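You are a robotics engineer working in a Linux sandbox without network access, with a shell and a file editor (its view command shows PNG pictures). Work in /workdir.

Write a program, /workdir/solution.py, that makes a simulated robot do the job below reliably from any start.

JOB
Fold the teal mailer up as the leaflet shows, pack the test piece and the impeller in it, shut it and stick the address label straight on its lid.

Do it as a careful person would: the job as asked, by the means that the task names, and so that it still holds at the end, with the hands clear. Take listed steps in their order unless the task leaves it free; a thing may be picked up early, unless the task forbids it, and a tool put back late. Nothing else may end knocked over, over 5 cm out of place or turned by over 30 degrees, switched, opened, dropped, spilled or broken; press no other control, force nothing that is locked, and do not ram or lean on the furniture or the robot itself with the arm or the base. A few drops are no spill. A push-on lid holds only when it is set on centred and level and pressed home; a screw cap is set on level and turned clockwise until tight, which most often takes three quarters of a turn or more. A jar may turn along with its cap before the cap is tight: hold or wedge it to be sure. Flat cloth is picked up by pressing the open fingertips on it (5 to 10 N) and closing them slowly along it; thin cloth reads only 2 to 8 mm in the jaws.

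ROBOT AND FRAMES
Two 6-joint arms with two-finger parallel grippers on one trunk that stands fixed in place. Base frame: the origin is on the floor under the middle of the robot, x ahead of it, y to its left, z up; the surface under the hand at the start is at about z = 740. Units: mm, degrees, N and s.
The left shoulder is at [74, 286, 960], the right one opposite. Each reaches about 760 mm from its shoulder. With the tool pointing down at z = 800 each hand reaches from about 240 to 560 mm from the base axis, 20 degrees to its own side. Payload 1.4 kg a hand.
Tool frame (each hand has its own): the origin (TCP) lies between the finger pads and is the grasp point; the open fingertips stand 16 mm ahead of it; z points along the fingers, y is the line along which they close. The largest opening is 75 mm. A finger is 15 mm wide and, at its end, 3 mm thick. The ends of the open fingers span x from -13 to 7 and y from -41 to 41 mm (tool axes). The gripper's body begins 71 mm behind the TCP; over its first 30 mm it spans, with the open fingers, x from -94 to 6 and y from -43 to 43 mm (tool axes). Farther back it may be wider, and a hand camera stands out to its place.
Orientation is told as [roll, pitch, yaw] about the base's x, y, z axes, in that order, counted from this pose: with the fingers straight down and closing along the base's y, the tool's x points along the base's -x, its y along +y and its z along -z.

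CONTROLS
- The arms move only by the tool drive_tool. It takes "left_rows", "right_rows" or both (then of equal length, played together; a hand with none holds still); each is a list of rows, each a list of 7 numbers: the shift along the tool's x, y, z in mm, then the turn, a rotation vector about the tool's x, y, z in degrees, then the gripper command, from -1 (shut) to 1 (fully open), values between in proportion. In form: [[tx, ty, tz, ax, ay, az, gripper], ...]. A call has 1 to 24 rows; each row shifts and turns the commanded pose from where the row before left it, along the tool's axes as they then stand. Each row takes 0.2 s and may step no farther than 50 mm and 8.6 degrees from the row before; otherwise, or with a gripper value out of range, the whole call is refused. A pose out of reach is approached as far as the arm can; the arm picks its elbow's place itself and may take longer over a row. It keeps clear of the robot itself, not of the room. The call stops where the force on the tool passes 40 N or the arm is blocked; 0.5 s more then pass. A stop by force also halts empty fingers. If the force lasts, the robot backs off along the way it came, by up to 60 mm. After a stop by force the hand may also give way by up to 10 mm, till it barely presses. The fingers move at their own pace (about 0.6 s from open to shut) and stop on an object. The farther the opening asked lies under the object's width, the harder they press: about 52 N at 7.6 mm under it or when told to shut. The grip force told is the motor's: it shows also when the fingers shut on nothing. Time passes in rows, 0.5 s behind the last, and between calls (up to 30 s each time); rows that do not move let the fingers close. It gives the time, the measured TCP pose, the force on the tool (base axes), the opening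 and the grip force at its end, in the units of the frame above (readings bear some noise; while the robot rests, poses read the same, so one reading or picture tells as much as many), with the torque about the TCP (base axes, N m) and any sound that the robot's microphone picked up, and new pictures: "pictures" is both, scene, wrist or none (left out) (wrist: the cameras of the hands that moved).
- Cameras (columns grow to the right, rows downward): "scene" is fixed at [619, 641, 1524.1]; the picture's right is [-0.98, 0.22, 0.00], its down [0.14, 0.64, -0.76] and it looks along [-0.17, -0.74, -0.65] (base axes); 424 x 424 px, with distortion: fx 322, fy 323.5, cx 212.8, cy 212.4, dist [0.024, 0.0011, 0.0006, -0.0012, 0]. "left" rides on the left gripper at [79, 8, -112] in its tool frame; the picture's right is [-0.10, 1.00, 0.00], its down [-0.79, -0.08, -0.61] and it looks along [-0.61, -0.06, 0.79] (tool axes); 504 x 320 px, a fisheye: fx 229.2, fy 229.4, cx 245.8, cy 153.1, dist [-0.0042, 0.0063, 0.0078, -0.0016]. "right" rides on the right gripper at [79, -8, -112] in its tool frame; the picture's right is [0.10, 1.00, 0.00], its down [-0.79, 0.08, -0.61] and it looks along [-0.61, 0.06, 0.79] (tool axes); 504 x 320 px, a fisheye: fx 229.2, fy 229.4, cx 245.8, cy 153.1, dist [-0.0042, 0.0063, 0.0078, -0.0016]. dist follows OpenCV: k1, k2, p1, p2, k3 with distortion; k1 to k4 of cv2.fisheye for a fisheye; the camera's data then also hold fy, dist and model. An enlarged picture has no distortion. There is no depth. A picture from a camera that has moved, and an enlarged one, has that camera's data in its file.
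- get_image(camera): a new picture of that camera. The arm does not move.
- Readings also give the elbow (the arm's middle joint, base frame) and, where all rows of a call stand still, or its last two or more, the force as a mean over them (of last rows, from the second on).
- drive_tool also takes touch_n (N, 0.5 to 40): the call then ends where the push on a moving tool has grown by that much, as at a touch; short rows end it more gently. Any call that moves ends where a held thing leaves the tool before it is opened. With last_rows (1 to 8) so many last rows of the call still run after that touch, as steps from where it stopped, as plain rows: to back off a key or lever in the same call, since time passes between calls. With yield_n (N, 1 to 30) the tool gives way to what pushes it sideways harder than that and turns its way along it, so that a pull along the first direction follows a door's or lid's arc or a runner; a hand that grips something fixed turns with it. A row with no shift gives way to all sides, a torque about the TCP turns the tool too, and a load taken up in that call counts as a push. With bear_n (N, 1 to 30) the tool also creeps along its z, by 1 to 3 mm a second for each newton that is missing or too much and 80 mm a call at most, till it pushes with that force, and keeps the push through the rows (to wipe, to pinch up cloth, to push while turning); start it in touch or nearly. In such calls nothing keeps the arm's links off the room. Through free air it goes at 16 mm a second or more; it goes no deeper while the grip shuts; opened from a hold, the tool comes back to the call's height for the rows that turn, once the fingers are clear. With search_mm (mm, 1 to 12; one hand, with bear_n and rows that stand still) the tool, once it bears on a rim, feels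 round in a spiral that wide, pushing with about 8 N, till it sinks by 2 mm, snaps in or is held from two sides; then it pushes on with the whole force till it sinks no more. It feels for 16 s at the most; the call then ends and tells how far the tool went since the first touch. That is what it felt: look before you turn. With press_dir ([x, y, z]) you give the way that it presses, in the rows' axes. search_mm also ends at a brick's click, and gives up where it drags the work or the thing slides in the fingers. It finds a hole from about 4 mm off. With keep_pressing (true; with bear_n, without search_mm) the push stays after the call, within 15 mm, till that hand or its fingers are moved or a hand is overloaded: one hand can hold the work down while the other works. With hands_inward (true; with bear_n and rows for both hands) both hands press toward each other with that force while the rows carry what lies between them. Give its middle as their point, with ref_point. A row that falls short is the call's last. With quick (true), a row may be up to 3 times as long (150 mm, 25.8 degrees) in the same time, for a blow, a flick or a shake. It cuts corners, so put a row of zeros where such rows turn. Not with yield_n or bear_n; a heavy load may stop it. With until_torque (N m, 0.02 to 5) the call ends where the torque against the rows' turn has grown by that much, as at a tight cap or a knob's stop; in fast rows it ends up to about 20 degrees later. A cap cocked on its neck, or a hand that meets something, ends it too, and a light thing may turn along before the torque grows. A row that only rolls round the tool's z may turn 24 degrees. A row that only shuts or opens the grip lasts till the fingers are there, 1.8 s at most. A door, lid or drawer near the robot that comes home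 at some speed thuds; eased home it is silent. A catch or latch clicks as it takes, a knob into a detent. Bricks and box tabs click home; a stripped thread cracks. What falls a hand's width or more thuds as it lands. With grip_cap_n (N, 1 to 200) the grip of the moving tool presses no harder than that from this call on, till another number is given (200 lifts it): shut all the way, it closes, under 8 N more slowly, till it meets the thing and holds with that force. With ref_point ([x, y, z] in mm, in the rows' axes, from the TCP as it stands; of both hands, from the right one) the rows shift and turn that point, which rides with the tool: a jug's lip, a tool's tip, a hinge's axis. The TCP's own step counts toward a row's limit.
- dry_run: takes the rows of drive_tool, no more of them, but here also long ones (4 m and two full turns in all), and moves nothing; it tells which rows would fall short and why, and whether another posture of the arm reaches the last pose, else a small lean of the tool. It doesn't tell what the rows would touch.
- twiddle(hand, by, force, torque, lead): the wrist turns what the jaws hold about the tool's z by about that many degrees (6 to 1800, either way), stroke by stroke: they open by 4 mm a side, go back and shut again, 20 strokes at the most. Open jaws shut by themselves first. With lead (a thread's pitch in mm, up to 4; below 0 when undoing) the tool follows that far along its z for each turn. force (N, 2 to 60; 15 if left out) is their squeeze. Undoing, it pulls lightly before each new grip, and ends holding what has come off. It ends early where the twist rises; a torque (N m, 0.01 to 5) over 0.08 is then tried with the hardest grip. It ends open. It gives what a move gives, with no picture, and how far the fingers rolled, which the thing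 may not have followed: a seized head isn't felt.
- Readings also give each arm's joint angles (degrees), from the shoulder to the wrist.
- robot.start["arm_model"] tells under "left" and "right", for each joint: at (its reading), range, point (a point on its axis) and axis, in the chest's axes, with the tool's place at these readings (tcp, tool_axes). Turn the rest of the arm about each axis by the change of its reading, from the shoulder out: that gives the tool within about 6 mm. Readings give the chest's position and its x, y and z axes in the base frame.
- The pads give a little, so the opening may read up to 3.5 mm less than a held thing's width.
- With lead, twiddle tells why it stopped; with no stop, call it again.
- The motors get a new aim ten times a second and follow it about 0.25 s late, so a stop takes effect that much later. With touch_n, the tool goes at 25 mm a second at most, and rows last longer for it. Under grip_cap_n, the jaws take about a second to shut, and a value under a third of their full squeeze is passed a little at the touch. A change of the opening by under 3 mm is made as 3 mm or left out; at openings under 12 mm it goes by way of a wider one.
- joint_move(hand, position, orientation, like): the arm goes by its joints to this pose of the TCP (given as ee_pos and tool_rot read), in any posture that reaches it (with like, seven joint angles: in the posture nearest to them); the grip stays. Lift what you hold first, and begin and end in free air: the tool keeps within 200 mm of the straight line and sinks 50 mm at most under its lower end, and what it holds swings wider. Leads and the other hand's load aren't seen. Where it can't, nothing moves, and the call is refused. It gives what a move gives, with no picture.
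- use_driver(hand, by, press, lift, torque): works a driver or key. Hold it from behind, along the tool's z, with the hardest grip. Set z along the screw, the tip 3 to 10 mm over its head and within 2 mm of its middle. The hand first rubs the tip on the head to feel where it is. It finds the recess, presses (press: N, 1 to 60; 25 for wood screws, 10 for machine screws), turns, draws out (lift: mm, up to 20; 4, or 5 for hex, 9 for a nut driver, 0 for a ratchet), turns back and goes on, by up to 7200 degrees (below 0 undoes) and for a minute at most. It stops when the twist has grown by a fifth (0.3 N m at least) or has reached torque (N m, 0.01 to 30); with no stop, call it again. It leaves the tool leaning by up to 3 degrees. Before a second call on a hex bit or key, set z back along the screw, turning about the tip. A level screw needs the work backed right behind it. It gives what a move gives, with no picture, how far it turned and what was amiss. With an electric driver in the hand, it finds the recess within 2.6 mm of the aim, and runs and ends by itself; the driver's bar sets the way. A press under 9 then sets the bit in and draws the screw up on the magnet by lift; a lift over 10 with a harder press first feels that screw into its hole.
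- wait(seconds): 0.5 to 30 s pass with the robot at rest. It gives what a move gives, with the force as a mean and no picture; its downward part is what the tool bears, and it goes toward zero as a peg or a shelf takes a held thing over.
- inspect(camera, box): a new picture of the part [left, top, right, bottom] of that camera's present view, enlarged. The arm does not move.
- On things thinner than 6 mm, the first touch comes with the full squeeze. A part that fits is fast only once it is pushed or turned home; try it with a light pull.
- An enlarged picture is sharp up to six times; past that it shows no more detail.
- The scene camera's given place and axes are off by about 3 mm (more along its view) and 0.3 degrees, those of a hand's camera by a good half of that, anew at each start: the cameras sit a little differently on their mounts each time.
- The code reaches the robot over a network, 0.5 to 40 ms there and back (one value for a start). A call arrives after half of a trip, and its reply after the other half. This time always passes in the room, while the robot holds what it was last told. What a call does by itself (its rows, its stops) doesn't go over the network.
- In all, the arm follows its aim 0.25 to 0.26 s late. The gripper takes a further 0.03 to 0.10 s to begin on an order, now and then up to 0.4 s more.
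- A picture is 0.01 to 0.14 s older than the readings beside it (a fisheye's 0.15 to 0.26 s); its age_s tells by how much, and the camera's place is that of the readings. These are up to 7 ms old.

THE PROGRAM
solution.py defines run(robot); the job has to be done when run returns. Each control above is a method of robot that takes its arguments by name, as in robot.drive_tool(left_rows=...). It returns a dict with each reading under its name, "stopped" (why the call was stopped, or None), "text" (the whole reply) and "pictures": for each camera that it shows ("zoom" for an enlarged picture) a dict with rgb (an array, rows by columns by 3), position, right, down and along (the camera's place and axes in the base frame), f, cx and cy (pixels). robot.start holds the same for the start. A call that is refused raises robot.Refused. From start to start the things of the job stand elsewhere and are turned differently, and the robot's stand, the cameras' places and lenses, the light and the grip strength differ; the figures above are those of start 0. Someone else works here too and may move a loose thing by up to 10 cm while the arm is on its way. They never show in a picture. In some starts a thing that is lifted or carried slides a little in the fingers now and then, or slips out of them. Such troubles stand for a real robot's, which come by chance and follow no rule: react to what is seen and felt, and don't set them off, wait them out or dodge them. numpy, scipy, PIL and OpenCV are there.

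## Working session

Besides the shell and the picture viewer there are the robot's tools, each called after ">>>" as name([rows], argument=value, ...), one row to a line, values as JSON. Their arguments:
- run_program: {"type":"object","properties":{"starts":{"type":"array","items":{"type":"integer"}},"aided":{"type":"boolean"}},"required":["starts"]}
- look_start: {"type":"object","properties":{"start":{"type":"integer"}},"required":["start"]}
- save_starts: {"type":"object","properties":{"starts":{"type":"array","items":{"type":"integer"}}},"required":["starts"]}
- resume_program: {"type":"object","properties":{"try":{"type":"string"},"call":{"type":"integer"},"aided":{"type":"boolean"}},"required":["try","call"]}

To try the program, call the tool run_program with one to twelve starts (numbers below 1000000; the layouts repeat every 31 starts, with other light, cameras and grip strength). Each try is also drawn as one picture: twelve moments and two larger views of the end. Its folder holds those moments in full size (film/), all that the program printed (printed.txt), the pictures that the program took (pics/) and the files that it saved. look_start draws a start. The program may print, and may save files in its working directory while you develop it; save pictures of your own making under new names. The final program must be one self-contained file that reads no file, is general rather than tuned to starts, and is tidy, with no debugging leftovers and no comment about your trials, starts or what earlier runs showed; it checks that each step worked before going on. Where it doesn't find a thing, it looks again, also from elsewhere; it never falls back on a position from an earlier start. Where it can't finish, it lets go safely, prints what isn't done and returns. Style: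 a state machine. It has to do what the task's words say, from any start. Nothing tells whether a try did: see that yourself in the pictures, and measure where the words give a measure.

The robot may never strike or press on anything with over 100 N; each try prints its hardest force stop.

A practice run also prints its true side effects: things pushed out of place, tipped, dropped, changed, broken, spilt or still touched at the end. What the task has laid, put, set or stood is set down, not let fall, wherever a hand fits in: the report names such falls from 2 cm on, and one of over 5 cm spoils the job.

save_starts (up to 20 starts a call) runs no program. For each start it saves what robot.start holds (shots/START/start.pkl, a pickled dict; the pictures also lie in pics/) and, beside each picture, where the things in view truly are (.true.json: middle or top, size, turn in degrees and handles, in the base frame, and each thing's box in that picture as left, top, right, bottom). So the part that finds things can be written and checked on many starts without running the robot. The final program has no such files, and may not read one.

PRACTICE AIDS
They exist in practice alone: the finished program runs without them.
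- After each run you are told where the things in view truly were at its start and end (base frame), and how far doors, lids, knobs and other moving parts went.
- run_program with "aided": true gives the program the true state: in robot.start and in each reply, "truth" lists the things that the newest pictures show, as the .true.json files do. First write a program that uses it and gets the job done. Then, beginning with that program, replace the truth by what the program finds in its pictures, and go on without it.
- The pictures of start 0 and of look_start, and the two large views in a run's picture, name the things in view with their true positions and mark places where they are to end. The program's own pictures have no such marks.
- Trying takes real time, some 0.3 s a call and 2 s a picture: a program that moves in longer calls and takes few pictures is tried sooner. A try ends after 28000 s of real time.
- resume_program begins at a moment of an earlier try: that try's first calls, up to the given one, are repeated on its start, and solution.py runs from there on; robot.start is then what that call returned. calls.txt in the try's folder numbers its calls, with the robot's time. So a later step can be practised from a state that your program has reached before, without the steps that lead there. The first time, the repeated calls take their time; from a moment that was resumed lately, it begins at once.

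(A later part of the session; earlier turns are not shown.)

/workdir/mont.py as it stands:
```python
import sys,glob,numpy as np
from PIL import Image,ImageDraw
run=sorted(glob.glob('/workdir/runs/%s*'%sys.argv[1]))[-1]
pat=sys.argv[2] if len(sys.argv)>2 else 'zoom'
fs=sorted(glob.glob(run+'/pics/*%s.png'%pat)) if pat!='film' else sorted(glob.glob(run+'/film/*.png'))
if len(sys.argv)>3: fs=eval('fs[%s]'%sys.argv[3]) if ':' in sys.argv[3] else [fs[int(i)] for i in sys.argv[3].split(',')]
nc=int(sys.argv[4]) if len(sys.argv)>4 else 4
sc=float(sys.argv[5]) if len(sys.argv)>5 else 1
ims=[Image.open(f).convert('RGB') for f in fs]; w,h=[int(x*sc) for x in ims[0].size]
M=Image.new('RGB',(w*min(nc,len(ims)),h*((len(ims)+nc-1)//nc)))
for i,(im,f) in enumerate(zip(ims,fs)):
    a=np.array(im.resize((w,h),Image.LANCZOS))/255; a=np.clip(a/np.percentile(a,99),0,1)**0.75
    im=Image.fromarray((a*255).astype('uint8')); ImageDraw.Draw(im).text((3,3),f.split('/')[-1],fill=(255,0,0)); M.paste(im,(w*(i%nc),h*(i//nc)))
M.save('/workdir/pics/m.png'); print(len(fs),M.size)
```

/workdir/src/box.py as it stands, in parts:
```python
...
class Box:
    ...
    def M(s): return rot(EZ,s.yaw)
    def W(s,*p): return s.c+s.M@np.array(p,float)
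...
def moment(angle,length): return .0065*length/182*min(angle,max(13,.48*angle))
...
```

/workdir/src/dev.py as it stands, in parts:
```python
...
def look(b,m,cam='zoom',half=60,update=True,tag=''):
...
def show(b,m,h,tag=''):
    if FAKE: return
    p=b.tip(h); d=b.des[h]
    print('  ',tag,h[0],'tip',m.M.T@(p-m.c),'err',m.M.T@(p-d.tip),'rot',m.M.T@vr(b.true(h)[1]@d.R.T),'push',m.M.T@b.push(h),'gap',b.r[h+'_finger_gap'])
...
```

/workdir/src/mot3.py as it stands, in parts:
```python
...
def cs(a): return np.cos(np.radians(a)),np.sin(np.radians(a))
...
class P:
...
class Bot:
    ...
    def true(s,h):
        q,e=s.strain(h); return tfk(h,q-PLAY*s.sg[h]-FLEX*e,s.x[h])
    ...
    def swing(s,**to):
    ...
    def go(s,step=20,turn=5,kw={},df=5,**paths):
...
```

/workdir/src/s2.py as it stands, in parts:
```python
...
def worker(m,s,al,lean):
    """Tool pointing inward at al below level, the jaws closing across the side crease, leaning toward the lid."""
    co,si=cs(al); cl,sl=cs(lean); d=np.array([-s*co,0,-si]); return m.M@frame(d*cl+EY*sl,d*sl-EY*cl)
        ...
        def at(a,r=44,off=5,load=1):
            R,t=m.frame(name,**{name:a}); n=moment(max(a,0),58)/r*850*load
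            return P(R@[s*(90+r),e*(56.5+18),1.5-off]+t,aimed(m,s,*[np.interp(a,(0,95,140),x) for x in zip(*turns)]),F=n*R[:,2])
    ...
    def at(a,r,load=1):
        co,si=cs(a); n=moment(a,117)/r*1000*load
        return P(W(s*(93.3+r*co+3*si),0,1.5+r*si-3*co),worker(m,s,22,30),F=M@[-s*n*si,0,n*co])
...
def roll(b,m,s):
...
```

```bash
cd /workdir && cat src/box.py src/dev.py src/s1.py src/s2.py src/t1.py
```

```text
def _panels():
    out={'floor':(None,None,None,[(-93.3,-56.5),(93.3,-56.5),(93.3,56.5),(-93.3,56.5)]),
     'front':('floor',(0,-56.5),-EX,[(-91,-120.5),(-11,-120.5),(-9.5,-115),(-5.5,-111),(0,-109.5),(5.5,-111),(9.5,-115),(11,-120.5),(91,-120.5),(91,-56.5),(-91,-56.5)]),
     'back':('floor',(0,56.5),EX,[(-91,56.5),(91,56.5),(91,119.5),(-91,119.5)]),
     'lid':('back',(0,119.5),EX,[(-83.5,119.5),(83.5,119.5),(83.5,229),(-83.5,229)]),
     'flap':('lid',(0,229),EX,[(-78,229),(78,229),(78,265.5),(76.4,273.7),(71.9,280.7),(64.5,285.9),(56,287.6),(-56,287.6),(-64.5,285.9),(-71.9,280.7),(-76.4,273.7),(-78,265.5)])}
    ear=[(90,60),(139.5,60),(143.3,64),(143.3,102),(119,116),(90,118.3)]
    for s,n in ((1,'+'),(-1,'-')):
        for name,parent,x,poly in (('fear','front',90,[(x,-y) for x,y in ear[::-1]]),('bear','back',90,ear),
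            ('outer','floor',93.3,[(93.3,-58.4),(156.3,-58.4),(156.3,58.4),(93.3,58.4)]),
            ('top','outer'+n,156.3,[(156.3,-56),(163.1,-54),(163.1,54),(156.3,56)]),
            ('inner','top'+n,163.1,[(163.1,-54),(225.5,-51),(225.5,51),(163.1,54)]),
            ('wing','lid',82.2,[(82.2,123),(95,125.4),(100.3,127.8),(109.5,134.2),(118.5,143.1),(130,158.3),(137,169.5),(137,204.5),(82.2,224)])):
            out[name+n]=(parent,(s*x,0),-s*EY,[(s*x,y) for x,y in poly[::s]])
    return out
PANELS=_panels(); SIGN={1:'+',-1:'-'}
class Box:
    def __init__(s,c,yaw): s.c=np.array([c[0],c[1],TABLE]); s.yaw=yaw; s.a={k:0. for k in PANELS if k!='floor'}
    @property
    def M(s): return rot(EZ,s.yaw)
    def W(s,*p): return s.c+s.M@np.array(p,float)
    def frame(s,name,**a):
        if name=='floor': return s.M,s.c
        parent,at,axis,_=PANELS[name]; R,t=s.frame(parent,**a); at=np.array([*at,1.5]); Q=rot(axis,a.get(name,s.a[name]))
        return R@Q,t+R@(at-Q@at)
def moment(angle,length): return .0065*length/182*min(angle,max(13,.48*angle))
def box_gap(m,pts,skip=()):
    """Distance from each point to each panel."""
    out={}
    for k,(_,_,_,poly) in PANELS.items():
        if k in skip: continue
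        R,t=m.frame(k); p=(pts-t)@R; A=cv2.convexHull(np.array(poly,'f4'))[:,0]; E=np.roll(A,-1,0)-A; N=np.stack([E[:,1],-E[:,0]],1); N/=np.linalg.norm(N,axis=1)[:,None]
        d=np.maximum((p[:,:2]@N.T-np.sum(A*N,1)).max(1),0); out[k]=np.hypot(d,p[:,2]-1.5)-1.5
    return out
import pickle,base64,traceback
np.set_printoptions(precision=1,suppress=True,linewidth=200)
TRUE={'front':'front wall','back':'back wall','lid':'lid','flap':'tuck flap'}
for _n,_s in (('+','right '),('-','left ')):
    TRUE.update({k+_n:_s+v for k,v in dict(fear='front ear',bear='back ear',outer='outer wall',top='wall top',inner='inner wall',wing='lid wing').items()})
FAKE=False; SHOTS=[]
def zoom(b,pt,half=35):
    p=b.scene; c=np.array(pt)-p['position']; u=p['f']*c@p['right']/(c@p['along'])+p['cx']; v=p['f']*c@p['down']/(c@p['along'])+p['cy']
    u=np.clip(u,half,424-half);v=np.clip(v,half,424-half)
    return b.call('inspect',camera='scene',box=[int(u-half),int(v-half),int(u+half),int(v+half)])
def look(b,m,cam='zoom',half=60,update=True,tag=''):
    if FAKE: return
    r=zoom(b,m.W(0,20,50),half) if cam=='zoom' else b.call('get_image',camera=cam)
    seen={t['name'].replace('teal mailer ','') for t in r['truth']}; t=b.truth['teal mailer']
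    SHOTS.append(dict(cam=r['pictures'][cam],name=cam,truth=r['truth'],true={h:b.true(h) for h in SIDE},meas={h:b.meas(h) for h in SIDE},gap=dict(b.gap),x=b.x))
    a={k:b.truth[v]['now'] for k,v in TRUE.items() if v in seen}
    print(f' {tag} t={b.r["time_s"]:.0f} box',t['centre'] if 'teal mailer' in seen else '?',t['yaw'],'tilt',t['tilt'],' '.join(f'{k}={v:.0f}' for k,v in a.items() if abs(v)>.6))
    if update:
        m.a.update(a)
        if 'teal mailer' in seen: m.c[:2]=t['centre'][:2]; m.yaw=t['yaw']
def show(b,m,h,tag=''):
    if FAKE: return
    p=b.tip(h); d=b.des[h]
    print('  ',tag,h[0],'tip',m.M.T@(p-m.c),'err',m.M.T@(p-d.tip),'rot',m.M.T@vr(b.true(h)[1]@d.R.T),'push',m.M.T@b.push(h),'gap',b.r[h+'_finger_gap'])
CAPN='upper upper fore fore pitch body rail rail camera fing edge fing edge'.split(); NOW={}
def near(b,seq):
    if not FAKE: return
    for h in seq:
        worst={}
        for q,g in seq[h]:
            p,R=tfk(h,q,b.x[h]); q=ik(h,p,R); a0,a1=capsules(h,q,g); a0[9:]+=.55*(a1-a0)[9:]; pts=(a0[:,None]+(a1-a0)[:,None]*np.linspace(0,1,8)[:,None]).reshape(-1,3); r=np.repeat(CAPS[:,6],8)
            G=box_gap(NOW['m'],pts); G['table']=pts[:,2]-TABLE
            for k,d in G.items(): i=np.argmin(d-r); worst[k]=min(worst.get(k,(99,)),(round(float(d[i]-r[i])),CAPN[i//8]))
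        bad=[f'{k}:{v[1]}{v[0]:+d}' for k,v in worst.items() if v[0]<10 and not(k=='front' and v[1] in('fing','edge'))]; f=traceback.extract_stack()[-4]
        if bad: print('  ~',h,*bad,'|',f.name,f.line[:60])
MARKS={}
def mark(b,m,name):
    MARKS[name]=pickle.dumps(({k:v for k,v in b.__dict__.items() if k not in('robot','r','des')},{h:w.__dict__ for h,w in b.des.items()},m.__dict__))
    print('== mark',name,'call',b.calls)
def run(robot):
    if RESUME:
        bd,des,md=pickle.loads(base64.b64decode(RESUME[1])); b=Bot(robot,bd['x']); b.__dict__.update(bd)
        for h in des: b.des[h].__dict__.update(des[h])
        m=Box((0,0),0); m.__dict__.update(md); names=[f.__name__ for f in STAGES]; todo=STAGES[names.index(RESUME[0])+1:]
    else:
        t=[t for t in robot.start['truth'] if t['name']=='teal mailer'][0]
        n={433:22 if t['centre'][1]<0 else 8,441:25}[round(t['centre'][0])]
        b=Bot(robot,CAL[n]); b.scene={k:v for k,v in robot.start['pictures']['scene'].items() if k!='rgb'}; m=Box(t['centre'],t['yaw']); todo=STAGES
    NOW['m']=m
    try:
        for f in todo: f(b,m); mark(b,m,f.__name__)
    except Exception: print(traceback.format_exc()[-700:])
    if not FAKE: pickle.dump(MARKS,open('marks.pkl','wb')); pickle.dump(SHOTS,open('shots.pkl','wb'))
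HOME={h:P((300,330*SIDE[h],900),rot(EZ,20*SIDE[h])@DOWN) for h in SIDE}
def ease(b,h,w):
    q=tik(h,w.p,w.R,b.x[h]); return min(margin(q),body_clear(h,q)) if margin(q)>0 else margin(q)
def best(b,h,options): return max(options,key=lambda ws:min(ease(b,h,w) for w in ws))
def aside(b,m):
    h='left'; b.swing(right=HOME['right'].but(g=0))
    for name,to in (('impeller',(520,450)),('test piece',(430,480))):
        t=b.truth[name]; p=np.array([*t['centre'][:2],TABLE+4]); to=np.array([*to,TABLE+4])
        a,c=best(b,h,[(P(p,pointing(t['yaw']+k,90,180)),P(to,pointing(10,90,180))) for k in (0,90,180,270)])
        b.swing(left=a.free((0,0,70),75)); b.go(left=[a,a.but(g=40),a,a,a.free((0,0,50))],step=25)
        b.swing(left=c.free((0,0,50))); b.go(left=[c,c.but(g=75),c,c.free((0,0,70))],step=25)
        t['centre'][:2]=to[:2]; t['yaw']=10
def drag(b,m):
    h='left'; to=Box((410,110),m.yaw)
    w=[P(x.W(0,20,3),pointing(0,90,180)) for x in (m,to)]
    b.swing(left=w[0].free((0,0,50),0)); b.go(left=[w[0].free((0,0,8)),w[0],w[0].but(F=(0,0,-8))])
    f=5*unit(w[1].tip-w[0].tip)
    b.go(left=[w[0].but(F=f-8*EZ),w[1].but(F=f-8*EZ),w[1].but(F=-8*EZ),w[1],w[1].free((0,0,50))])
    m.c[:]=to.c; look(b,m,'left')
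GX=30
def held(m,a,r=22,g=None,dn=0,T=0,off=0,F=(0,0,0),fl=0):
    """Front wall in the jaws at a degrees from the table, the floor raised by fl about the back crease."""
    co,si=cs(a); cf,sf=cs(fl)
    return P(m.W(GX,56.5-113*cf-r*co-off*si,1.5+113*sf+r*si-off*co),pointing(m.yaw+90,a,90),g,m.M@F-dn*EZ,T=-T*m.M[:,0])
def pin(m): return P(m.W(GX,85,3),pointing(m.yaw-100,42,-90))
def lift(b,m):
    W,M=m.W,m.M; h='left'; w=pin(m); gap=40; push=5
    R=pointing(m.yaw+90,85,90); at=(1,-np.sign(R[:,1]@M[:,1])*gap/2,16); Q=lambda p,g=None,F=(0,0,0):P(p,R,g,F,at)
    b.swing(right=w.free((0,0,70),0),left=Q(W(GX,-135,60),gap))
    b.go(right=[w.free((0,0,10)),w,w.but(F=-18*EZ)],left=[Q(W(GX,-127,8)),Q(W(GX,-126,0)),Q(W(GX,-126,0),F=-3*EZ)])
    b.go(left=[Q(W(GX,-120,0),F=M@[0,3,-3]),Q(W(GX,-120,0),F=M@[0,push+1,-3])],step=3); show(b,m,h)
    path=[]
    for a in (2,5,10,15,20,25,30,35,40):
        co,si=cs(a); T=.3+moment(a,182)/.177; path.append(Q(W(GX,56.5-175*co,175*si),F=M@[0,push*co+T*si,-push*si+T*co]))
    b.go(left=path,step=16); show(b,m,h)
    b.go(left=[Q(W(GX,-125,175*si)),Q(W(GX,-150,175*si))],step=15); look(b,m,h,update=False)
def front(b,m):
    W,M=m.W,m.M; h='left'; w=pin(m)
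    R=pointing(m.yaw+90,25,90); at=(1,-np.sign(R[2,1])*25,16); Q=lambda p,g=None,F=(0,0,0):P(p,R,g,F,at)
    b.go(left=[Q(W(GX,-150,70),50),Q(W(GX,-135,12)),Q(W(GX,-110,15)),Q(W(GX,-75,30))],turn=8); show(b,m,h)
    b.go(left=[held(m,27,22,0,off=-16,fl=12),held(m,27,22,0,off=-6,fl=12),held(m,27,22,0,fl=14),held(m,27,22,0,fl=14)]); show(b,m,h)
    def up(fl,T=None):
        co,si=cs(fl); n=(moment(fl,182)-.1)/.113 if T is None else T; return held(m,fl+10,fl=fl,F=(0,n*si+.1*fl*co,n*co-.1*fl*si),T=.1)
    b.go(left=[up(a) for a in range(20,91,10)]); b.call('wait',seconds=2); show(b,m,h); look(b,m,update=False)
    b.go(left=[up(70,2),up(50,0).free()])
    b.go(right=[w,w.free((0,0,30)),P(W(GX,345,110),w.R)],step=40); look(b,m,update=False)
    b.go(left=[held(m,42,fl=25),held(m,35,dn=3),held(m,35,dn=10,T=.15)]); show(b,m,h); look(b,m)
def back(b,m):
    W,M=m.W,m.M
    def push(th,r,al,extra=0):
        co,si=cs(th); n=min(moment(th,182),.0065*max(0,th-45))/r*850+extra
        return P(W(GX,56.5+r*co+4*si,1.5+r*si-4*co),pointing(m.yaw-90,al,-90),F=M@[0,-n*si,n*co])
    w=push(45,56,18)
    b.go(right=[w.free(M@[0,140,50]),w.free(M@[0,60,5]),w.free(M@[0,10,0])],step=30)
    path=[w,push(60,54,18),push(75,54,18),push(90,54,18),push(105,54,22),push(120,54,32),push(135,54,46),push(150,54,60,8)]
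    b.go(right=path,left=[held(m,35,dn=12,T=.15,F=.3*w.F@M*[0,-1,0]) for w in path],step=10); show(b,m,'right'); show(b,m,'left')
    hinge=lambda:(b.tip('left')-held(m,35).tip)@M[:,1]*M[:,1]
    b.trim('right',unit(path[-1].F),target=lambda:path[-1].tip+hinge(),limit=28); show(b,m,'right'); b.call('wait',seconds=5); show(b,m,'right'); look(b,m,update=False)
    b.go(right=[push(135,54,46),push(110,54,30).free(),push(80,54,25).free(),push(80,54,25).free(M@[0,50,30])],left=[held(m,35,dn=8)],step=15); m.a.update(back=83,front=35); look(b,m)
def carry(b,m):
    m.a.update(back=83)
    b.go(left=[held(m,a,dn=6,T=moment(a,182)*.7) for a in range(45,96,10)],right=[P((330,-300,900),pointing(60,70,-90))],step=40)
    b.call('wait',seconds=1); b.go(left=[held(m,62,dn=3,T=.05)])
    to=Box((445,30),-112); path=[]
    for f in np.linspace(0,1,7)[1:]:
        x=Box(m.c+(to.c-m.c)*f,m.yaw+f*((to.yaw-m.yaw+180)%360-180)); path.append(held(x,62,dn=3,T=.05))
    m.c[:]=to.c; m.yaw=to.yaw; m.a['front']=52; b.go(left=path,turn=7); look(b,m,'left',update=False)
    b.go(left=[held(m,52),held(m,52,g=40),held(m,52),held(m,52,90)]); look(b,m,'left',update=False)
    b.swing(left=P((330,250,900),pointing(-30,70,180)),right=P((330,-250,900),pointing(30,70,180))); m.a['front']=52; look(b,m)
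STAGES=[aside,drag,lift,front,back,carry]
HAND={1:'right',-1:'left'}
def aimed(m,s,az,al,roll): return pointing(m.yaw+90+s*az,al,-s*roll)
def hold(m,s,a,r=25,g=None,dn=0,T=0,lean=32,tilt=0,F=(0,0,0),up=0):
    """The holder's grip on the front wall while side s is worked on; tilt lifts that side."""
    co,si=cs(a); cl,sl=cs(lean); u=np.array([0,-co,si]); x=np.array([s,0,0.])
    R=frame(x*sl-u*cl,-x*cl-u*sl); p=np.array([-38*s,-56.5,1.5])+r*u
    Q=rot(-s*EY,tilt); e=np.array([-93.3*s,0,0]); p=e+Q@(p-e)+up*EZ
    return P(m.W(*p),m.M@Q@R,g,m.M@F-dn*EZ,T=-T*m.M@Q[:,0])
def worker(m,s,al,lean):
    """Tool pointing inward at al below level, the jaws closing across the side crease, leaning toward the lid."""
    co,si=cs(al); cl,sl=cs(lean); d=np.array([-s*co,0,-si]); return m.M@frame(d*cl+EY*sl,d*sl-EY*cl)
def take(b,m,s):
    h=HAND[-s]; a=m.a['front']; w=hold(m,s,a,28); out=-w.R[:,2]
    b.swing(**{h:w.free(out*85,36)}); b.go(**{h:[w.free(out*40),w,w.but(g=0),w,w]}); show(b,m,h)
    b.go(**{h:[hold(m,s,x,28,dn=12,T=.0065*(x-a)) for x in np.linspace(a,84,5)[1:]]}); m.a['front']=84; look(b,m,h,update=False)
    to=Box((400,0),-90); b.go(**{h:[hold(to,s,84,28,dn=3,T=.2),hold(to,s,84,28,dn=12,T=.2)]}); m.c[:]=to.c; m.yaw=to.yaw; show(b,m,h); look(b,m,h)
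def ears(b,m,s):
    h=HAND[s]; W=m.W
    for name,e,turns in (('fear',-1,((70,45,110),(58,36,110),(82,36,148))),('bear',1,[(70,45,230)]*3)):
        name+=SIGN[s]
        def at(a,r=44,off=5,load=1):
            R,t=m.frame(name,**{name:a}); n=moment(max(a,0),58)/r*850*load
            return P(R@[s*(90+r),e*(56.5+18),1.5-off]+t,aimed(m,s,*[np.interp(a,(0,95,140),x) for x in zip(*turns)]),F=n*R[:,2])
        w=at(min(m.a[name],0)-12); out=-w.R[:,2]
        b.swing(**{h:w.free(out*60,0)})
        b.go(**{h:[w]+[at(a) for a in range(20,141,20)]},step=14,turn=7); show(b,m,h); b.call('wait',seconds=2); look(b,m,HAND[-s],update=False)
        w=at(105,load=0); m.a[name]=82; b.go(**{h:[w,at(70,load=0),at(70,load=0).free(-w.R[:,2]*70)]})
    look(b,m,HAND[-s])
def clasping(m,s,turn=0,tilt=0,up=0,g=None,F=(0,0,0),z=10,y=0,lean=25):
    """The grip on the ear tips or the finished wall of side s; turn moves it with the back ear, tilt lifts the other side."""
    v=np.array([0,-45,42.]); p=np.array([s*90,y,z])+rot(EX,turn)@v-v
    e=np.array([s*93.3,0,0]); T=rot(s*EY,tilt); p=e+T@(p-e)+up*EZ
    return P(m.W(*p),m.M@T@m.M.T@worker(m,s,90,lean),g,m.M@F)
def clasp(b,m,s):
    h=HAND[s]; o=HAND[-s]; H=lambda f=0:hold(m,s,90,28,dn=10,T=.23,F=(0,f,0))
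    a=m.a['back']-91; w=clasping(m,s,a,y=-5); out=-w.R[:,2]
    b.swing(**{h:w.free(out*65,30)}); b.go(**{h:[w.free(out*20),w],o:[H()]}); show(b,m,h)
    b.go(**{h:[w.but(g=0),w,w,w,w,w]},kw=dict(grip_cap_n=7)); show(b,m,h); look(b,m,h,update=False)
    for f in (3,6,9,12):
        b.go(**{h:[clasping(m,s,0,y=-5,F=(0,-.6*f,-.8*f))]},step=4); show(b,m,h,f); look(b,m,o,update=False)
        if np.linalg.norm(b.tip(h)-b.des[h].tip)<3: break
    w=b.des[h]; b.go(**{h:[w.but(g=0),w,w]},kw=dict(grip_cap_n=200)); b.go(**{h:[w.but(F=-5*EZ)]}); show(b,m,h)
    v=hold(m,s,90,28); b.go(**{o:[v,v.but(g=30),v,v.free(-v.R[:,2]*70)]}); look(b,m,h); look(b,m,o)
def raise_side(b,m,s):
    h=HAND[s]; o=HAND[-s]; W,M=m.W,m.M; H=lambda tilt,dn=0,f=0,up=0:clasping(m,-s,0,tilt,up,F=(s*f,0,-dn))
    def at(a,r,load=1):
        co,si=cs(a); n=moment(a,117)/r*1000*load
        return P(W(s*(93.3+r*co+3*si),0,1.5+r*si-3*co),worker(m,s,22,30),F=M@[-s*n*si,0,n*co])
    R=worker(m,s,22,30)
    b.swing(**{h:P(W(s*265,-30,70),R)}); b.go(**{o:[H(0,2),H(0,up=4),H(12,up=4)]}); look(b,m,h,update=False)
    b.go(**{h:[P(W(s*245,-20,22),R),P(W(s*185,0,22),R)]},step=25)
    b.go(**{h:[at(25,85),at(40,82),at(55,82),at(70,84),at(88,88)],o:[H(3,up=3),H(0,4),H(0,8),H(0,8,1),H(0,8,2)]},step=12); show(b,m,h); show(b,m,o); look(b,m,o)
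def roll(b,m,s):
    h=HAND[s]; o=HAND[-s]; W,M=m.W,m.M; H=lambda dn,f=0:clasping(m,-s,F=(s*f,0,-dn))
    up=np.sign(worker(m,s,22,30)[2,1])
    def at(al,gap,z,f=4.5,dn=0,x=96,tip=-1,y=0,lean=30): return P(W(s*x,y,z),worker(m,s,al,lean),gap,M@[-s*f,0,-dn],at=(1,tip*up*gap/2,16))
    b.go(**{h:[at(22,g,90,2,x=97,tip=1) for g in (12,24,36,48,48)]},df=50)
    b.go(**{h:[at(22,48,47,4),at(35,48,46,4.5,1),at(60,48,44,4,2),at(90,48,40,2,3)],o:[H(8,4),H(8,4),H(8,4),H(8,2)]},turn=7); show(b,m,h); look(b,m,o,update=False)
    b.go(**{h:[at(90,42,32,1,3),at(90,36,25,0,3)],o:[H(8)]}); show(b,m,h); look(b,m,o,update=False)
    b.go(**{h:[at(90,24,25,0,3),at(90,16,25,0,2),at(90,12,25,0,0),at(90,12,25,0,0)]}); show(b,m,h); look(b,m,o,update=False)
    w=b.des[h]; b.go(**{h:[w.but(g=0),w.but(),w.but()]}); show(b,m,h); look(b,m,o,update=False)
def take1(b,m): take(b,m,-1)
def ears1(b,m): ears(b,m,-1)
def clasp1(b,m): clasp(b,m,-1)
def ears2(b,m): ears(b,m,1)
def raise1(b,m): raise_side(b,m,1)
def roll1(b,m): roll(b,m,1)
STAGES+=[take1,ears1,clasp1,ears2,raise1,roll1]
STAGES=STAGES[:STAGES.index(ears2)]
```

>>> resume_program(try="runs/035_start22", call=65, aided=true)

```text
start 22: the program ran to its end; ended at 158 s after 15 calls; force stops 0; side effects: sp box left front ear is still touched; sp box left back ear is still touched; picture: runs/042_start22/film.png
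truly, at the start (base frame, mm): teal mailer middle [433.0, -12.0, 741.0], turned -180.0 degrees; test piece middle [264.0, 212.0, 749.0], turned 80.0 degrees; teal mailer inside top [433.0, -16.0, 743.0], turned -180.0 degrees; impeller middle [492.0, 318.0, 749.0], turned -51.0 degrees; address label middle [363.0, -390.0, 815.0], turned -90.0 degrees; teal mailer right lid wing middle [328.0, -187.0, 741.0], turned to 0.0 degrees (shut 90.0, open 0.0); teal mailer lid middle [433.0, -187.0, 741.0], turned to -0.0 degrees (shut 90.0, open 0.0); teal mailer right back ear middle [318.0, -99.0, 741.0], turned to 0.0 degrees (shut 90.0, open 0.0); teal mailer back wall middle [433.0, -100.0, 741.0], turned to -0.0 degrees (shut 90.0, open 0.0); teal mailer tuck flap middle [433.0, -269.0, 741.0], turned to -0.0 degrees (shut 90.0, open 0.0); teal mailer right outer wall middle [308.0, -12.0, 741.0], turned to -0.0 degrees (shut 90.0, open 0.0); teal mailer left lid wing middle [538.0, -187.0, 741.0], turned to 0.0 degrees (shut 90.0, open 0.0); teal mailer right front ear middle [318.0, 74.0, 741.0], turned to -0.0 degrees (shut 90.0, open 0.0); label feeder middle [401.0, -390.0, 777.0], turned -90.0 degrees; teal mailer right wall top middle [273.0, -12.0, 741.0], turned to 0.0 degrees (shut 90.0, open 0.0); teal mailer right inner wall middle [239.0, -12.0, 741.0], turned to 0.0 degrees (shut 90.0, open 0.0)
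truly, at the end (base frame, mm): teal mailer middle [388.0, -2.0, 741.0], turned -89.0 degrees; test piece middle [425.0, 478.0, 749.0], turned -169.0 degrees; teal mailer inside top [392.0, -2.0, 743.0], turned -89.0 degrees; impeller middle [518.0, 448.0, 749.0], turned 10.0 degrees; teal mailer left front ear middle [355.0, 89.0, 771.0], turned to 87.0 degrees (shut 90.0, open 0.0); teal mailer left back ear middle [419.0, 90.0, 773.0], turned to 87.4 degrees (shut 90.0, open 0.0); teal mailer left outer wall middle [385.0, 123.0, 742.0], turned to 0.2 degrees (shut 90.0, open 0.0); teal mailer left wall top middle [384.0, 158.0, 742.0], turned to -0.0 degrees (shut 90.0, open 0.0); teal mailer right front ear middle [335.0, -118.0, 772.0], turned to 0.0 degrees (shut 90.0, open 0.0); teal mailer left inner wall middle [383.0, 192.0, 742.0], turned to -0.0 degrees (shut 90.0, open 0.0); teal mailer front wall middle [332.0, -3.0, 773.0], turned to 92.4 degrees (shut 90.0, open 0.0); teal mailer back wall middle [446.0, 0.0, 773.0], turned to 86.5 degrees (shut 90.0, open 0.0); teal mailer left lid wing middle [449.0, 105.0, 860.0], turned to 0.1 degrees (shut 90.0, open 0.0); teal mailer right outer wall middle [390.0, -127.0, 742.0], turned to 0.6 degrees (shut 90.0, open 0.0); teal mailer right lid wing middle [453.0, -106.0, 860.0], turned to 0.4 degrees (shut 90.0, open 0.0); teal mailer right wall top middle [391.0, -162.0, 742.0], turned to -0.0 degrees (shut 90.0, open 0.0)
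truly, parts that move: teal mailer right lid wing turns from 90 (shut) to 0 (open) degrees: 0 at the start, 0 to 0.4 on the way, 0.4 at the end; teal mailer lid turns from 90 (shut) to 0 (open) degrees: -0 at the start, -0 to -0 on the way, -0 at the end; teal mailer right back ear turns from 90 (shut) to 0 (open) degrees: 0 at the start, 0 to 0 on the way, 0 at the end; teal mailer back wall turns from 90 (shut) to 0 (open) degrees: -0 at the start, -0 to 86.6 on the way, 86.5 at the end; teal mailer tuck flap turns from 90 (shut) to 0 (open) degrees: -0 at the start, -0 to -0 on the way, -0 at the end; teal mailer right outer wall turns from 90 (shut) to 0 (open) degrees: -0 at the start, -0 to 0.6 on the way, 0.6 at the end; teal mailer left lid wing turns from 90 (shut) to 0 (open) degrees: 0 at the start, 0 to 0.1 on the way, 0.1 at the end; teal mailer right front ear turns from 90 (shut) to 0 (open) degrees: -0 at the start, -0 to -0 on the way, 0 at the end
    l tip [-92.4  10.5  22.4] err [-2.4 -2.5 -0.9] rot [-0.4  0.4  0.2] push [0.1 0.1 0.3] gap 30.0
    l tip [-91.1  13.2  22.4] err [-1.1  0.1 -0.9] rot [-0.1 -0.2 -0.1] push [-0.1 -0.5  1.3] gap 2.8
  t=150 box [396.0, -3.0, 741.0] -91.0 tilt 0 front=90 back=70 fear-=88 bear-=89
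   3 l tip [-88.    7.3  14.5] err [ 2.  12.3  4.5] rot [ 2.6 -0.3  0.4] push [ 0.3 -3.3 -2.7] gap 2.8
  t=152 box [395.0, -3.0, 741.0] -91.0 tilt 0 front=91 back=80 fear-=90 bear-=90
   6 l tip [-88.4   5.1  14.1] err [ 1.6 10.1  4.1] rot [ 2.4 -0.3  0.3] push [ 0.1 -5.  -4.9] gap 2.8
  t=152 box [394.0, -3.0, 741.0] -90.0 tilt 0 front=91 back=81 fear-=90 bear-=90
   9 l tip [-91.1  -6.1   9.1] err [-1.1 -1.1 -0.9] rot [ 0.6  0.3 -0.1] push [-0.3 -6.3 -6. ] gap 3.0
  t=153 box [388.0, -2.0, 742.0] -89.0 tilt 0 front=92 back=86 fear-=87 bear-=87
    l tip [-94.   -6.9   9. ] err [-4.  -1.9 -1. ] rot [0.6 0.5 0.2] push [-0.1 -1.2 -3. ] gap 2.2
  t=158 box [388.0, -2.0, 741.0] -89.0 tilt 0 front=92 back=86 fear-=87 bear-=87
  t=158 box [388.0, -2.0, 741.0] -89.0 tilt 0 front=92 back=86 fear-=87 bear-=87
== mark clasp1 call 80
```

```bash
cd /workdir && python3 mont.py 042 left -2: 2 1.3 && cp pics/m.png pics/m1.png && python3 mont.py 042 right -4: 2 1 && echo > src/t1.py && python3 dv.py s1,s2 042:clasp1
```

```text
2 (1310, 416)
4 (1008, 640)
resume runs/042_start22 call 80
  ! arm 62 body 4 joint 24 {'right': array([ 306.7, -175.3,  802.5])}
  ! arm 80 body 3 joint 23 {'right': array([365.4, -61.9, 758.1])}
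  ~ right fear+:fing-3 wing+:edge+2 | ears b.go(**{h:[w]+[at(a) for a in range(20,141,20)]},step=14,tur
  ~ right fear+:fing-4 wing+:edge+9 | ears w=at(105,load=0); m.a[name]=82; b.go(**{h:[w,at(70,load=0),a
  ~ right fear+:fing+6 bear+:fing+8 | ears b.go(**{h:[w]+[at(a) for a in range(20,141,20)]},step=14,tur
  ~ right fear+:edge+4 bear+:fing-3 | ears w=at(105,load=0); m.a[name]=82; b.go(**{h:[w,at(70,load=0),a
== mark ears2 call 88
  ~ left lid:edge+0 fear-:fing-3 bear-:edge+8 wing-:edge-1 | raise_side b.swing(**{h:P(W(s*265,-30,70),R)}); b.go(**{o:[H(0,2),H(0,u
  ~ right table:rail+3 | raise_side b.go(**{h:[P(W(s*245,-20,22),R),P(W(s*185,0,22),R)]},step=25
  ~ left lid:edge+1 fear-:fing-4 bear-:edge-4 wing-:edge+1 | raise_side b.go(**{h:[at(25,85),at(40,82),at(55,82),at(70,84),at(88,88)
== mark raise1 call 92
  ~ right fear+:fing+0 | roll b.go(**{h:[at(22,48,47,4),at(35,48,46,4.5,1),at(60,48,44,4,2
  ~ left fear-:fing-4 bear-:edge-3 | roll b.go(**{h:[at(22,48,47,4),at(35,48,46,4.5,1),at(60,48,44,4,2
  ~ left fear-:fing-3 bear-:edge-4 | roll b.go(**{h:[at(90,42,32,1,3),at(90,36,25,0,3)],o:[H(8)]}); sh
  ~ right fear+:fing+7 | roll b.go(**{h:[at(90,24,25,0,3),at(90,16,25,0,2),at(90,12,25,0,0
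  ~ right fear+:fing+1 | roll w=b.des[h]; b.go(**{h:[w.but(g=0),w.but(),w.but()]}); show(b
== mark roll1 call 97
robot time 40
```

View /workdir/pics/m.png

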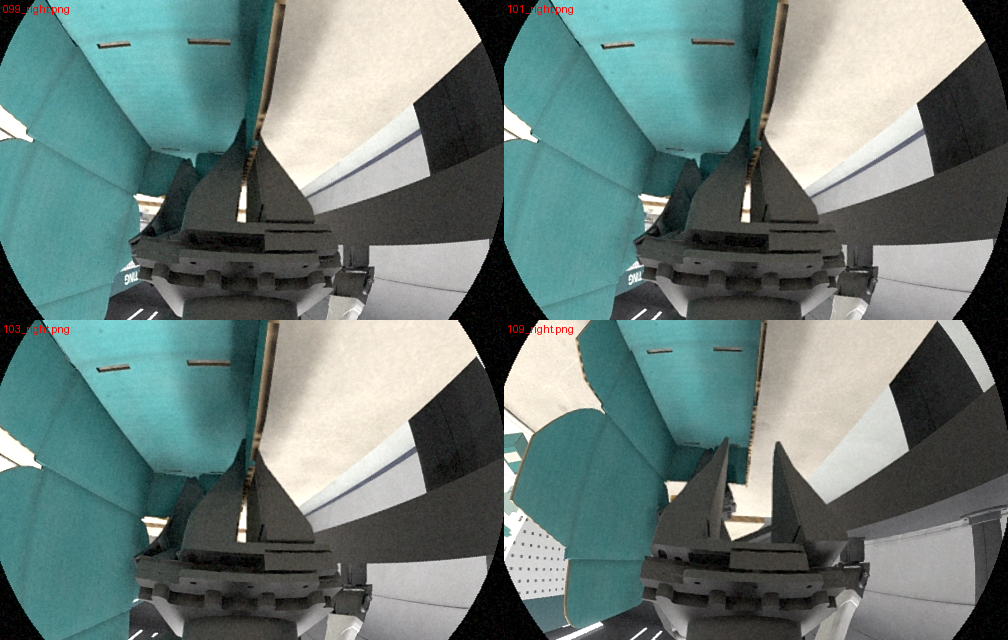

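>>> resume_program(try="runs/042_start22", call=80, aided=true)

```text
start 22: the program ran to its end; ended at 194 s after 15 calls; force stops 1, the hardest at 44 N; side effects: sp box left front ear is still touched; sp box left back ear is still touched; sp label is still touched; picture: runs/043_start22/film.png
truly, at the start (base frame, mm): teal mailer middle [433.0, -12.0, 741.0], turned -180.0 degrees; test piece middle [264.0, 212.0, 749.0], turned 80.0 degrees; teal mailer inside top [433.0, -16.0, 743.0], turned -180.0 degrees; impeller middle [492.0, 318.0, 749.0], turned -51.0 degrees; address label middle [363.0, -390.0, 815.0], turned -90.0 degrees; teal mailer right lid wing middle [328.0, -187.0, 741.0], turned to 0.0 degrees (shut 90.0, open 0.0); teal mailer lid middle [433.0, -187.0, 741.0], turned to -0.0 degrees (shut 90.0, open 0.0); teal mailer right back ear middle [318.0, -99.0, 741.0], turned to 0.0 degrees (shut 90.0, open 0.0); teal mailer back wall middle [433.0, -100.0, 741.0], turned to -0.0 degrees (shut 90.0, open 0.0); teal mailer tuck flap middle [433.0, -269.0, 741.0], turned to -0.0 degrees (shut 90.0, open 0.0); teal mailer right outer wall middle [308.0, -12.0, 741.0], turned to -0.0 degrees (shut 90.0, open 0.0); teal mailer left lid wing middle [538.0, -187.0, 741.0], turned to 0.0 degrees (shut 90.0, open 0.0); teal mailer right front ear middle [318.0, 74.0, 741.0], turned to -0.0 degrees (shut 90.0, open 0.0); label feeder middle [401.0, -390.0, 777.0], turned -90.0 degrees; teal mailer right wall top middle [273.0, -12.0, 741.0], turned to 0.0 degrees (shut 90.0, open 0.0); teal mailer right inner wall middle [239.0, -12.0, 741.0], turned to 0.0 degrees (shut 90.0, open 0.0)
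truly, at the end (base frame, mm): teal mailer middle [382.0, 10.0, 764.0], turned -88.0 degrees; test piece middle [425.0, 478.0, 749.0], turned -169.0 degrees; teal mailer inside top [386.0, 10.0, 766.0], turned -88.0 degrees; impeller middle [518.0, 448.0, 749.0], turned 10.0 degrees; address label middle [443.0, -366.0, 816.0], turned -120.0 degrees; teal mailer left front ear middle [349.0, 103.0, 775.0], turned to 89.5 degrees (shut 90.0, open 0.0); teal mailer left back ear middle [413.0, 105.0, 777.0], turned to 89.6 degrees (shut 90.0, open 0.0); teal mailer left outer wall middle [378.0, 133.0, 744.0], turned to 8.2 degrees (shut 90.0, open 0.0); teal mailer left wall top middle [377.0, 168.0, 742.0], turned to 2.0 degrees (shut 90.0, open 0.0); teal mailer right inner wall middle [389.0, -180.0, 804.0], turned to 0.0 degrees (shut 90.0, open 0.0); teal mailer left inner wall middle [376.0, 202.0, 742.0], turned to 1.4 degrees (shut 90.0, open 0.0); teal mailer front wall middle [327.0, 14.0, 796.0], turned to 92.2 degrees (shut 90.0, open 0.0); teal mailer back wall middle [441.0, 18.0, 795.0], turned to 86.4 degrees (shut 90.0, open 0.0); teal mailer right wall top middle [388.0, -147.0, 797.0], turned to -0.0 degrees (shut 90.0, open 0.0); teal mailer left lid wing middle [443.0, 138.0, 858.0], turned to 0.1 degrees (shut 90.0, open 0.0); teal mailer lid middle [447.0, 35.0, 879.0], turned to -0.1 degrees (shut 90.0, open 0.0)
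truly, parts that move: teal mailer right lid wing turns from 90 (shut) to 0 (open) degrees: 0 at the start, 0 to 0.4 on the way, 0.4 at the end; teal mailer lid turns from 90 (shut) to 0 (open) degrees: -0 at the start, -0.1 to -0 on the way, -0.1 at the end; teal mailer right back ear turns from 90 (shut) to 0 (open) degrees: 0 at the start, -3.9 to 139.9 on the way, 78 at the end; teal mailer back wall turns from 90 (shut) to 0 (open) degrees: -0 at the start, -0 to 86.6 on the way, 86.4 at the end; teal mailer tuck flap turns from 90 (shut) to 0 (open) degrees: -0 at the start, -0 to -0 on the way, -0 at the end; teal mailer right outer wall turns from 90 (shut) to 0 (open) degrees: -0 at the start, -0 to 0.6 on the way, 0.4 at the end; teal mailer left lid wing turns from 90 (shut) to 0 (open) degrees: 0 at the start, 0 to 0.1 on the way, 0.1 at the end; teal mailer right front ear turns from 90 (shut) to 0 (open) degrees: -0 at the start, -0 to 151.6 on the way, 79.1 at the end
  ! arm 62 body 4 joint 24 {'right': array([ 306.7, -175.3,  802.5])}
  ! arm 80 body 3 joint 23 {'right': array([365.4, -61.9, 758.1])}
    r tip [ 53.5 -32.1  20.3] err [-6.  -8.5  2.2] rot [-1.7  1.5  1.1] push [-0.1 -1.  -0.6] gap 0.0
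  t=169 box [386.0, -1.0, 741.0] -89.0 tilt 0 front=92 back=86 fear+=151 bear+=-4 fear-=88 bear-=89
    r tip [54.8 33.9 29. ] err [-4.7  8.3  7.5] rot [2.  0.5 0.2] push [ 0.2 -0.2  2. ] gap 0.0
  t=184 box [388.0, 5.0, 741.0] -89.0 tilt 0 front=92 back=86 fear+=85 bear+=140 fear-=90 bear-=90
  t=186 box [388.0, 5.0, 741.0] -89.0 tilt 0 front=92 fear+=79 bear+=78 fear-=90 bear-=90
== mark ears2 call 91
  t=192 box [382.0, 9.0, 765.0] -88.0 tilt 12 front=92 back=86 fear-=90 bear-=90 outer-=8 top-=2 inner-=1
odo: f(b,m); mark(b,m,f.__name__)
                   ~^^^^^
  File "solution.py", line 401, in raise1
    def raise1(b,m): raise_side(b,m,1)
                     ~~~~~~~~~~^^^^^^^
  File "solution.py", line 386, in raise_side
    b.go(**{h:[P(W(s*245,-20,22),R),P(W(s*185,0,22),R)]},step=25)
    ~~~~^^^^^^^^^^^^^^^^^^^^^^^^^^^^^^^^^^^^^^^^^^^^^^^^^^^^^^^^^
  File "solution.py", line 150, in go
    return s.play(seq,kw)
           ~~~~~~^^^^^^^^
  File "solution.py", line 169, in play
    raise RuntimeError(str(bad))
RuntimeError: ['stopped in row 4 (right hand): the force on the tool passed its limit at 44 N (the readings are from after the stop); the commanded pose is now the measured one']
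```

```bash
cd /workdir && cat > /tmp/f.py <<'E'
import json,glob,numpy as np
for n in range(31):
    T={}
    for f in glob.glob(f'shots/{n}/pics/*.true.json'):
        for t in json.load(open(f))['things']: T[t['name']]=t
    g=lambda k:(T[k]['centre'][0],T[k]['centre'][1],T[k]['yaw']) if k in T else None
    f=g('label feeder'); e=None
    if f: c,s=np.cos(np.radians(f[2])),np.sin(np.radians(f[2])); e=f[1]+60*(abs(c)+abs(s))
    print(n,'mailer',*[round(x) for x in g('teal mailer')],'| feeder',f and [round(x) for x in f],e and round(e),'| tp',g('test piece') and [round(x) for x in g('test piece')[:2]],'imp',g('impeller') and [round(x) for x in g('impeller')[:2]])
E
python3 /tmp/f.py
```

```text
0 mailer 487 -158 99 | feeder None None | tp [434, 111] imp [428, 209]
1 mailer 382 -144 -118 | feeder None None | tp [242, 75] imp [325, 183]
2 mailer 382 -26 -119 | feeder None None | tp [329, 259] imp [252, 141]
3 mailer 544 -1 51 | feeder [391, -389, -91] -328 | tp [538, 310] imp [651, 234]
4 mailer 378 -60 -115 | feeder [267, -349, -112] -271 | tp [211, 80] imp [397, 356]
5 mailer 471 -45 19 | feeder None None | tp [442, 373] imp [575, 233]
6 mailer 414 79 -43 | feeder [442, -204, -106] -130 | tp [307, 343] imp [420, 390]
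7 mailer 459 -43 -77 | feeder None None | tp [604, 314] imp [442, 275]
8 mailer 433 55 -97 | feeder None None | tp [575, 260] imp [495, 429]
9 mailer 485 -149 20 | feeder [286, -431, -93] -368 | tp [357, 188] imp [377, 332]
10 mailer 483 -36 -130 | feeder [456, -383, -101] -313 | tp [417, 219] imp [536, 425]
11 mailer 487 111 -74 | feeder [468, -277, -125] -193 | tp [302, 181] imp [450, 425]
12 mailer 448 20 -118 | feeder None None | tp [458, 385] imp [341, 354]
13 mailer 457 -4 -110 | feeder None None | tp [322, 287] imp [412, 315]
14 mailer 422 -86 -94 | feeder None None | tp [441, 224] imp [590, 187]
15 mailer 460 -123 -38 | feeder [568, -376, -53] -292 | tp [482, 264] imp [512, 163]
16 mailer 496 -112 -21 | feeder [403, -365, -81] -296 | tp [252, 265] imp [356, 185]
17 mailer 391 -22 107 | feeder None None | tp [524, 416] imp [365, 285]
18 mailer 467 9 -121 | feeder None None | tp [477, 294] imp [593, 306]
19 mailer 517 -123 123 | feeder None None | tp [402, 255] imp [491, 197]
20 mailer 399 -139 -120 | feeder [488, -441, -89] -380 | tp [562, 185] imp [322, 197]
21 mailer 445 -101 -98 | feeder [476, -451, -59] -369 | tp [354, 201] imp [533, 251]
22 mailer 433 -12 -180 | feeder [401, -390, -90] -330 | tp [264, 212] imp [492, 318]
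23 mailer 425 -64 -169 | feeder [427, -420, -84] -354 | tp [559, 199] imp [382, 186]
24 mailer 429 -151 -44 | feeder [358, -503, -129] -419 | tp [437, 186] imp [559, 206]
25 mailer 441 -7 -135 | feeder None None | tp [365, 272] imp [399, 166]
26 mailer 468 -130 -94 | feeder None None | tp [385, 198] imp [577, 120]
27 mailer 442 0 -81 | feeder [568, -288, -92] -226 | tp [318, 324] imp [357, 427]
28 mailer 403 -131 -24 | feeder [381, -324, -115] -244 | tp [361, 319] imp [253, 183]
29 mailer 457 -7 -140 | feeder [349, -283, -112] -205 | tp [401, 240] imp [262, 139]
30 mailer 438 6 -160 | feeder None None | tp [399, 198] imp [481, 263]
```

```bash
cd /workdir && python3 - <<'E'
s=open('src/s2.py').read()
old=s[s.index("    def at(a,r,load=1):\n        co,si=cs(a); n=moment(a,117)"):s.index("def roll(")]
new='''    def at(a,r,al,load=1):
        co,si=cs(a); n=moment(a,117)/r*1000*load
        return P(W(s*(93.3+r*co+3*si),0,1.5+r*si-3*co),worker(m,s,al,30),F=M@[-s*n*si,0,n*co])
    R=worker(m,s,45,30)
    b.swing(**{h:P(W(s*255,-20,90),R)}); b.go(**{o:[H(0,2),H(0,up=4),H(12,up=4)]}); look(b,m,h,update=False)
    b.go(**{h:[P(W(s*240,-15,45),R),P(W(s*200,0,30),R)]},step=25)
    b.go(**{h:[at(30,100,42),at(45,90,34),at(58,85,26),at(70,84,22),at(88,88,22)],o:[H(6,up=3),H(0,4),H(0,8),H(0,8,1),H(0,8,2)]},step=12); show(b,m,h); show(b,m,o); look(b,m,o)
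'''
open('src/s2.py','w').write(s.replace(old,new))
E
python3 dv.py s1,s2 043:ears2
```

```text
resume runs/043_start22 call 91
  ~ left lid:edge-1 fear-:fing-4 bear-:edge+4 wing-:edge-1 | raise_side b.swing(**{h:P(W(s*255,-20,90),R)}); b.go(**{o:[H(0,2),H(0,u
  ~ left lid:edge+1 fear-:fing-4 bear-:edge-4 wing-:edge+0 | raise_side b.go(**{h:[at(30,100,42),at(45,90,34),at(58,85,26),at(70,84,
== mark raise1 call 95
  ~ right fear+:fing-1 | roll b.go(**{h:[at(22,48,47,4),at(35,48,46,4.5,1),at(60,48,44,4,2
  ~ left fear-:fing-4 bear-:edge-1 | roll b.go(**{h:[at(22,48,47,4),at(35,48,46,4.5,1),at(60,48,44,4,2
  ~ left fear-:fing-4 bear-:edge-4 | roll b.go(**{h:[at(90,42,32,1,3),at(90,36,25,0,3)],o:[H(8)]}); sh
  ~ right fear+:fing+5 | roll b.go(**{h:[at(90,24,25,0,3),at(90,16,25,0,2),at(90,12,25,0,0
  ~ right fear+:fing+0 | roll w=b.des[h]; b.go(**{h:[w.but(g=0),w.but(),w.but()]}); show(b
== mark roll1 call 100
robot time 18
```

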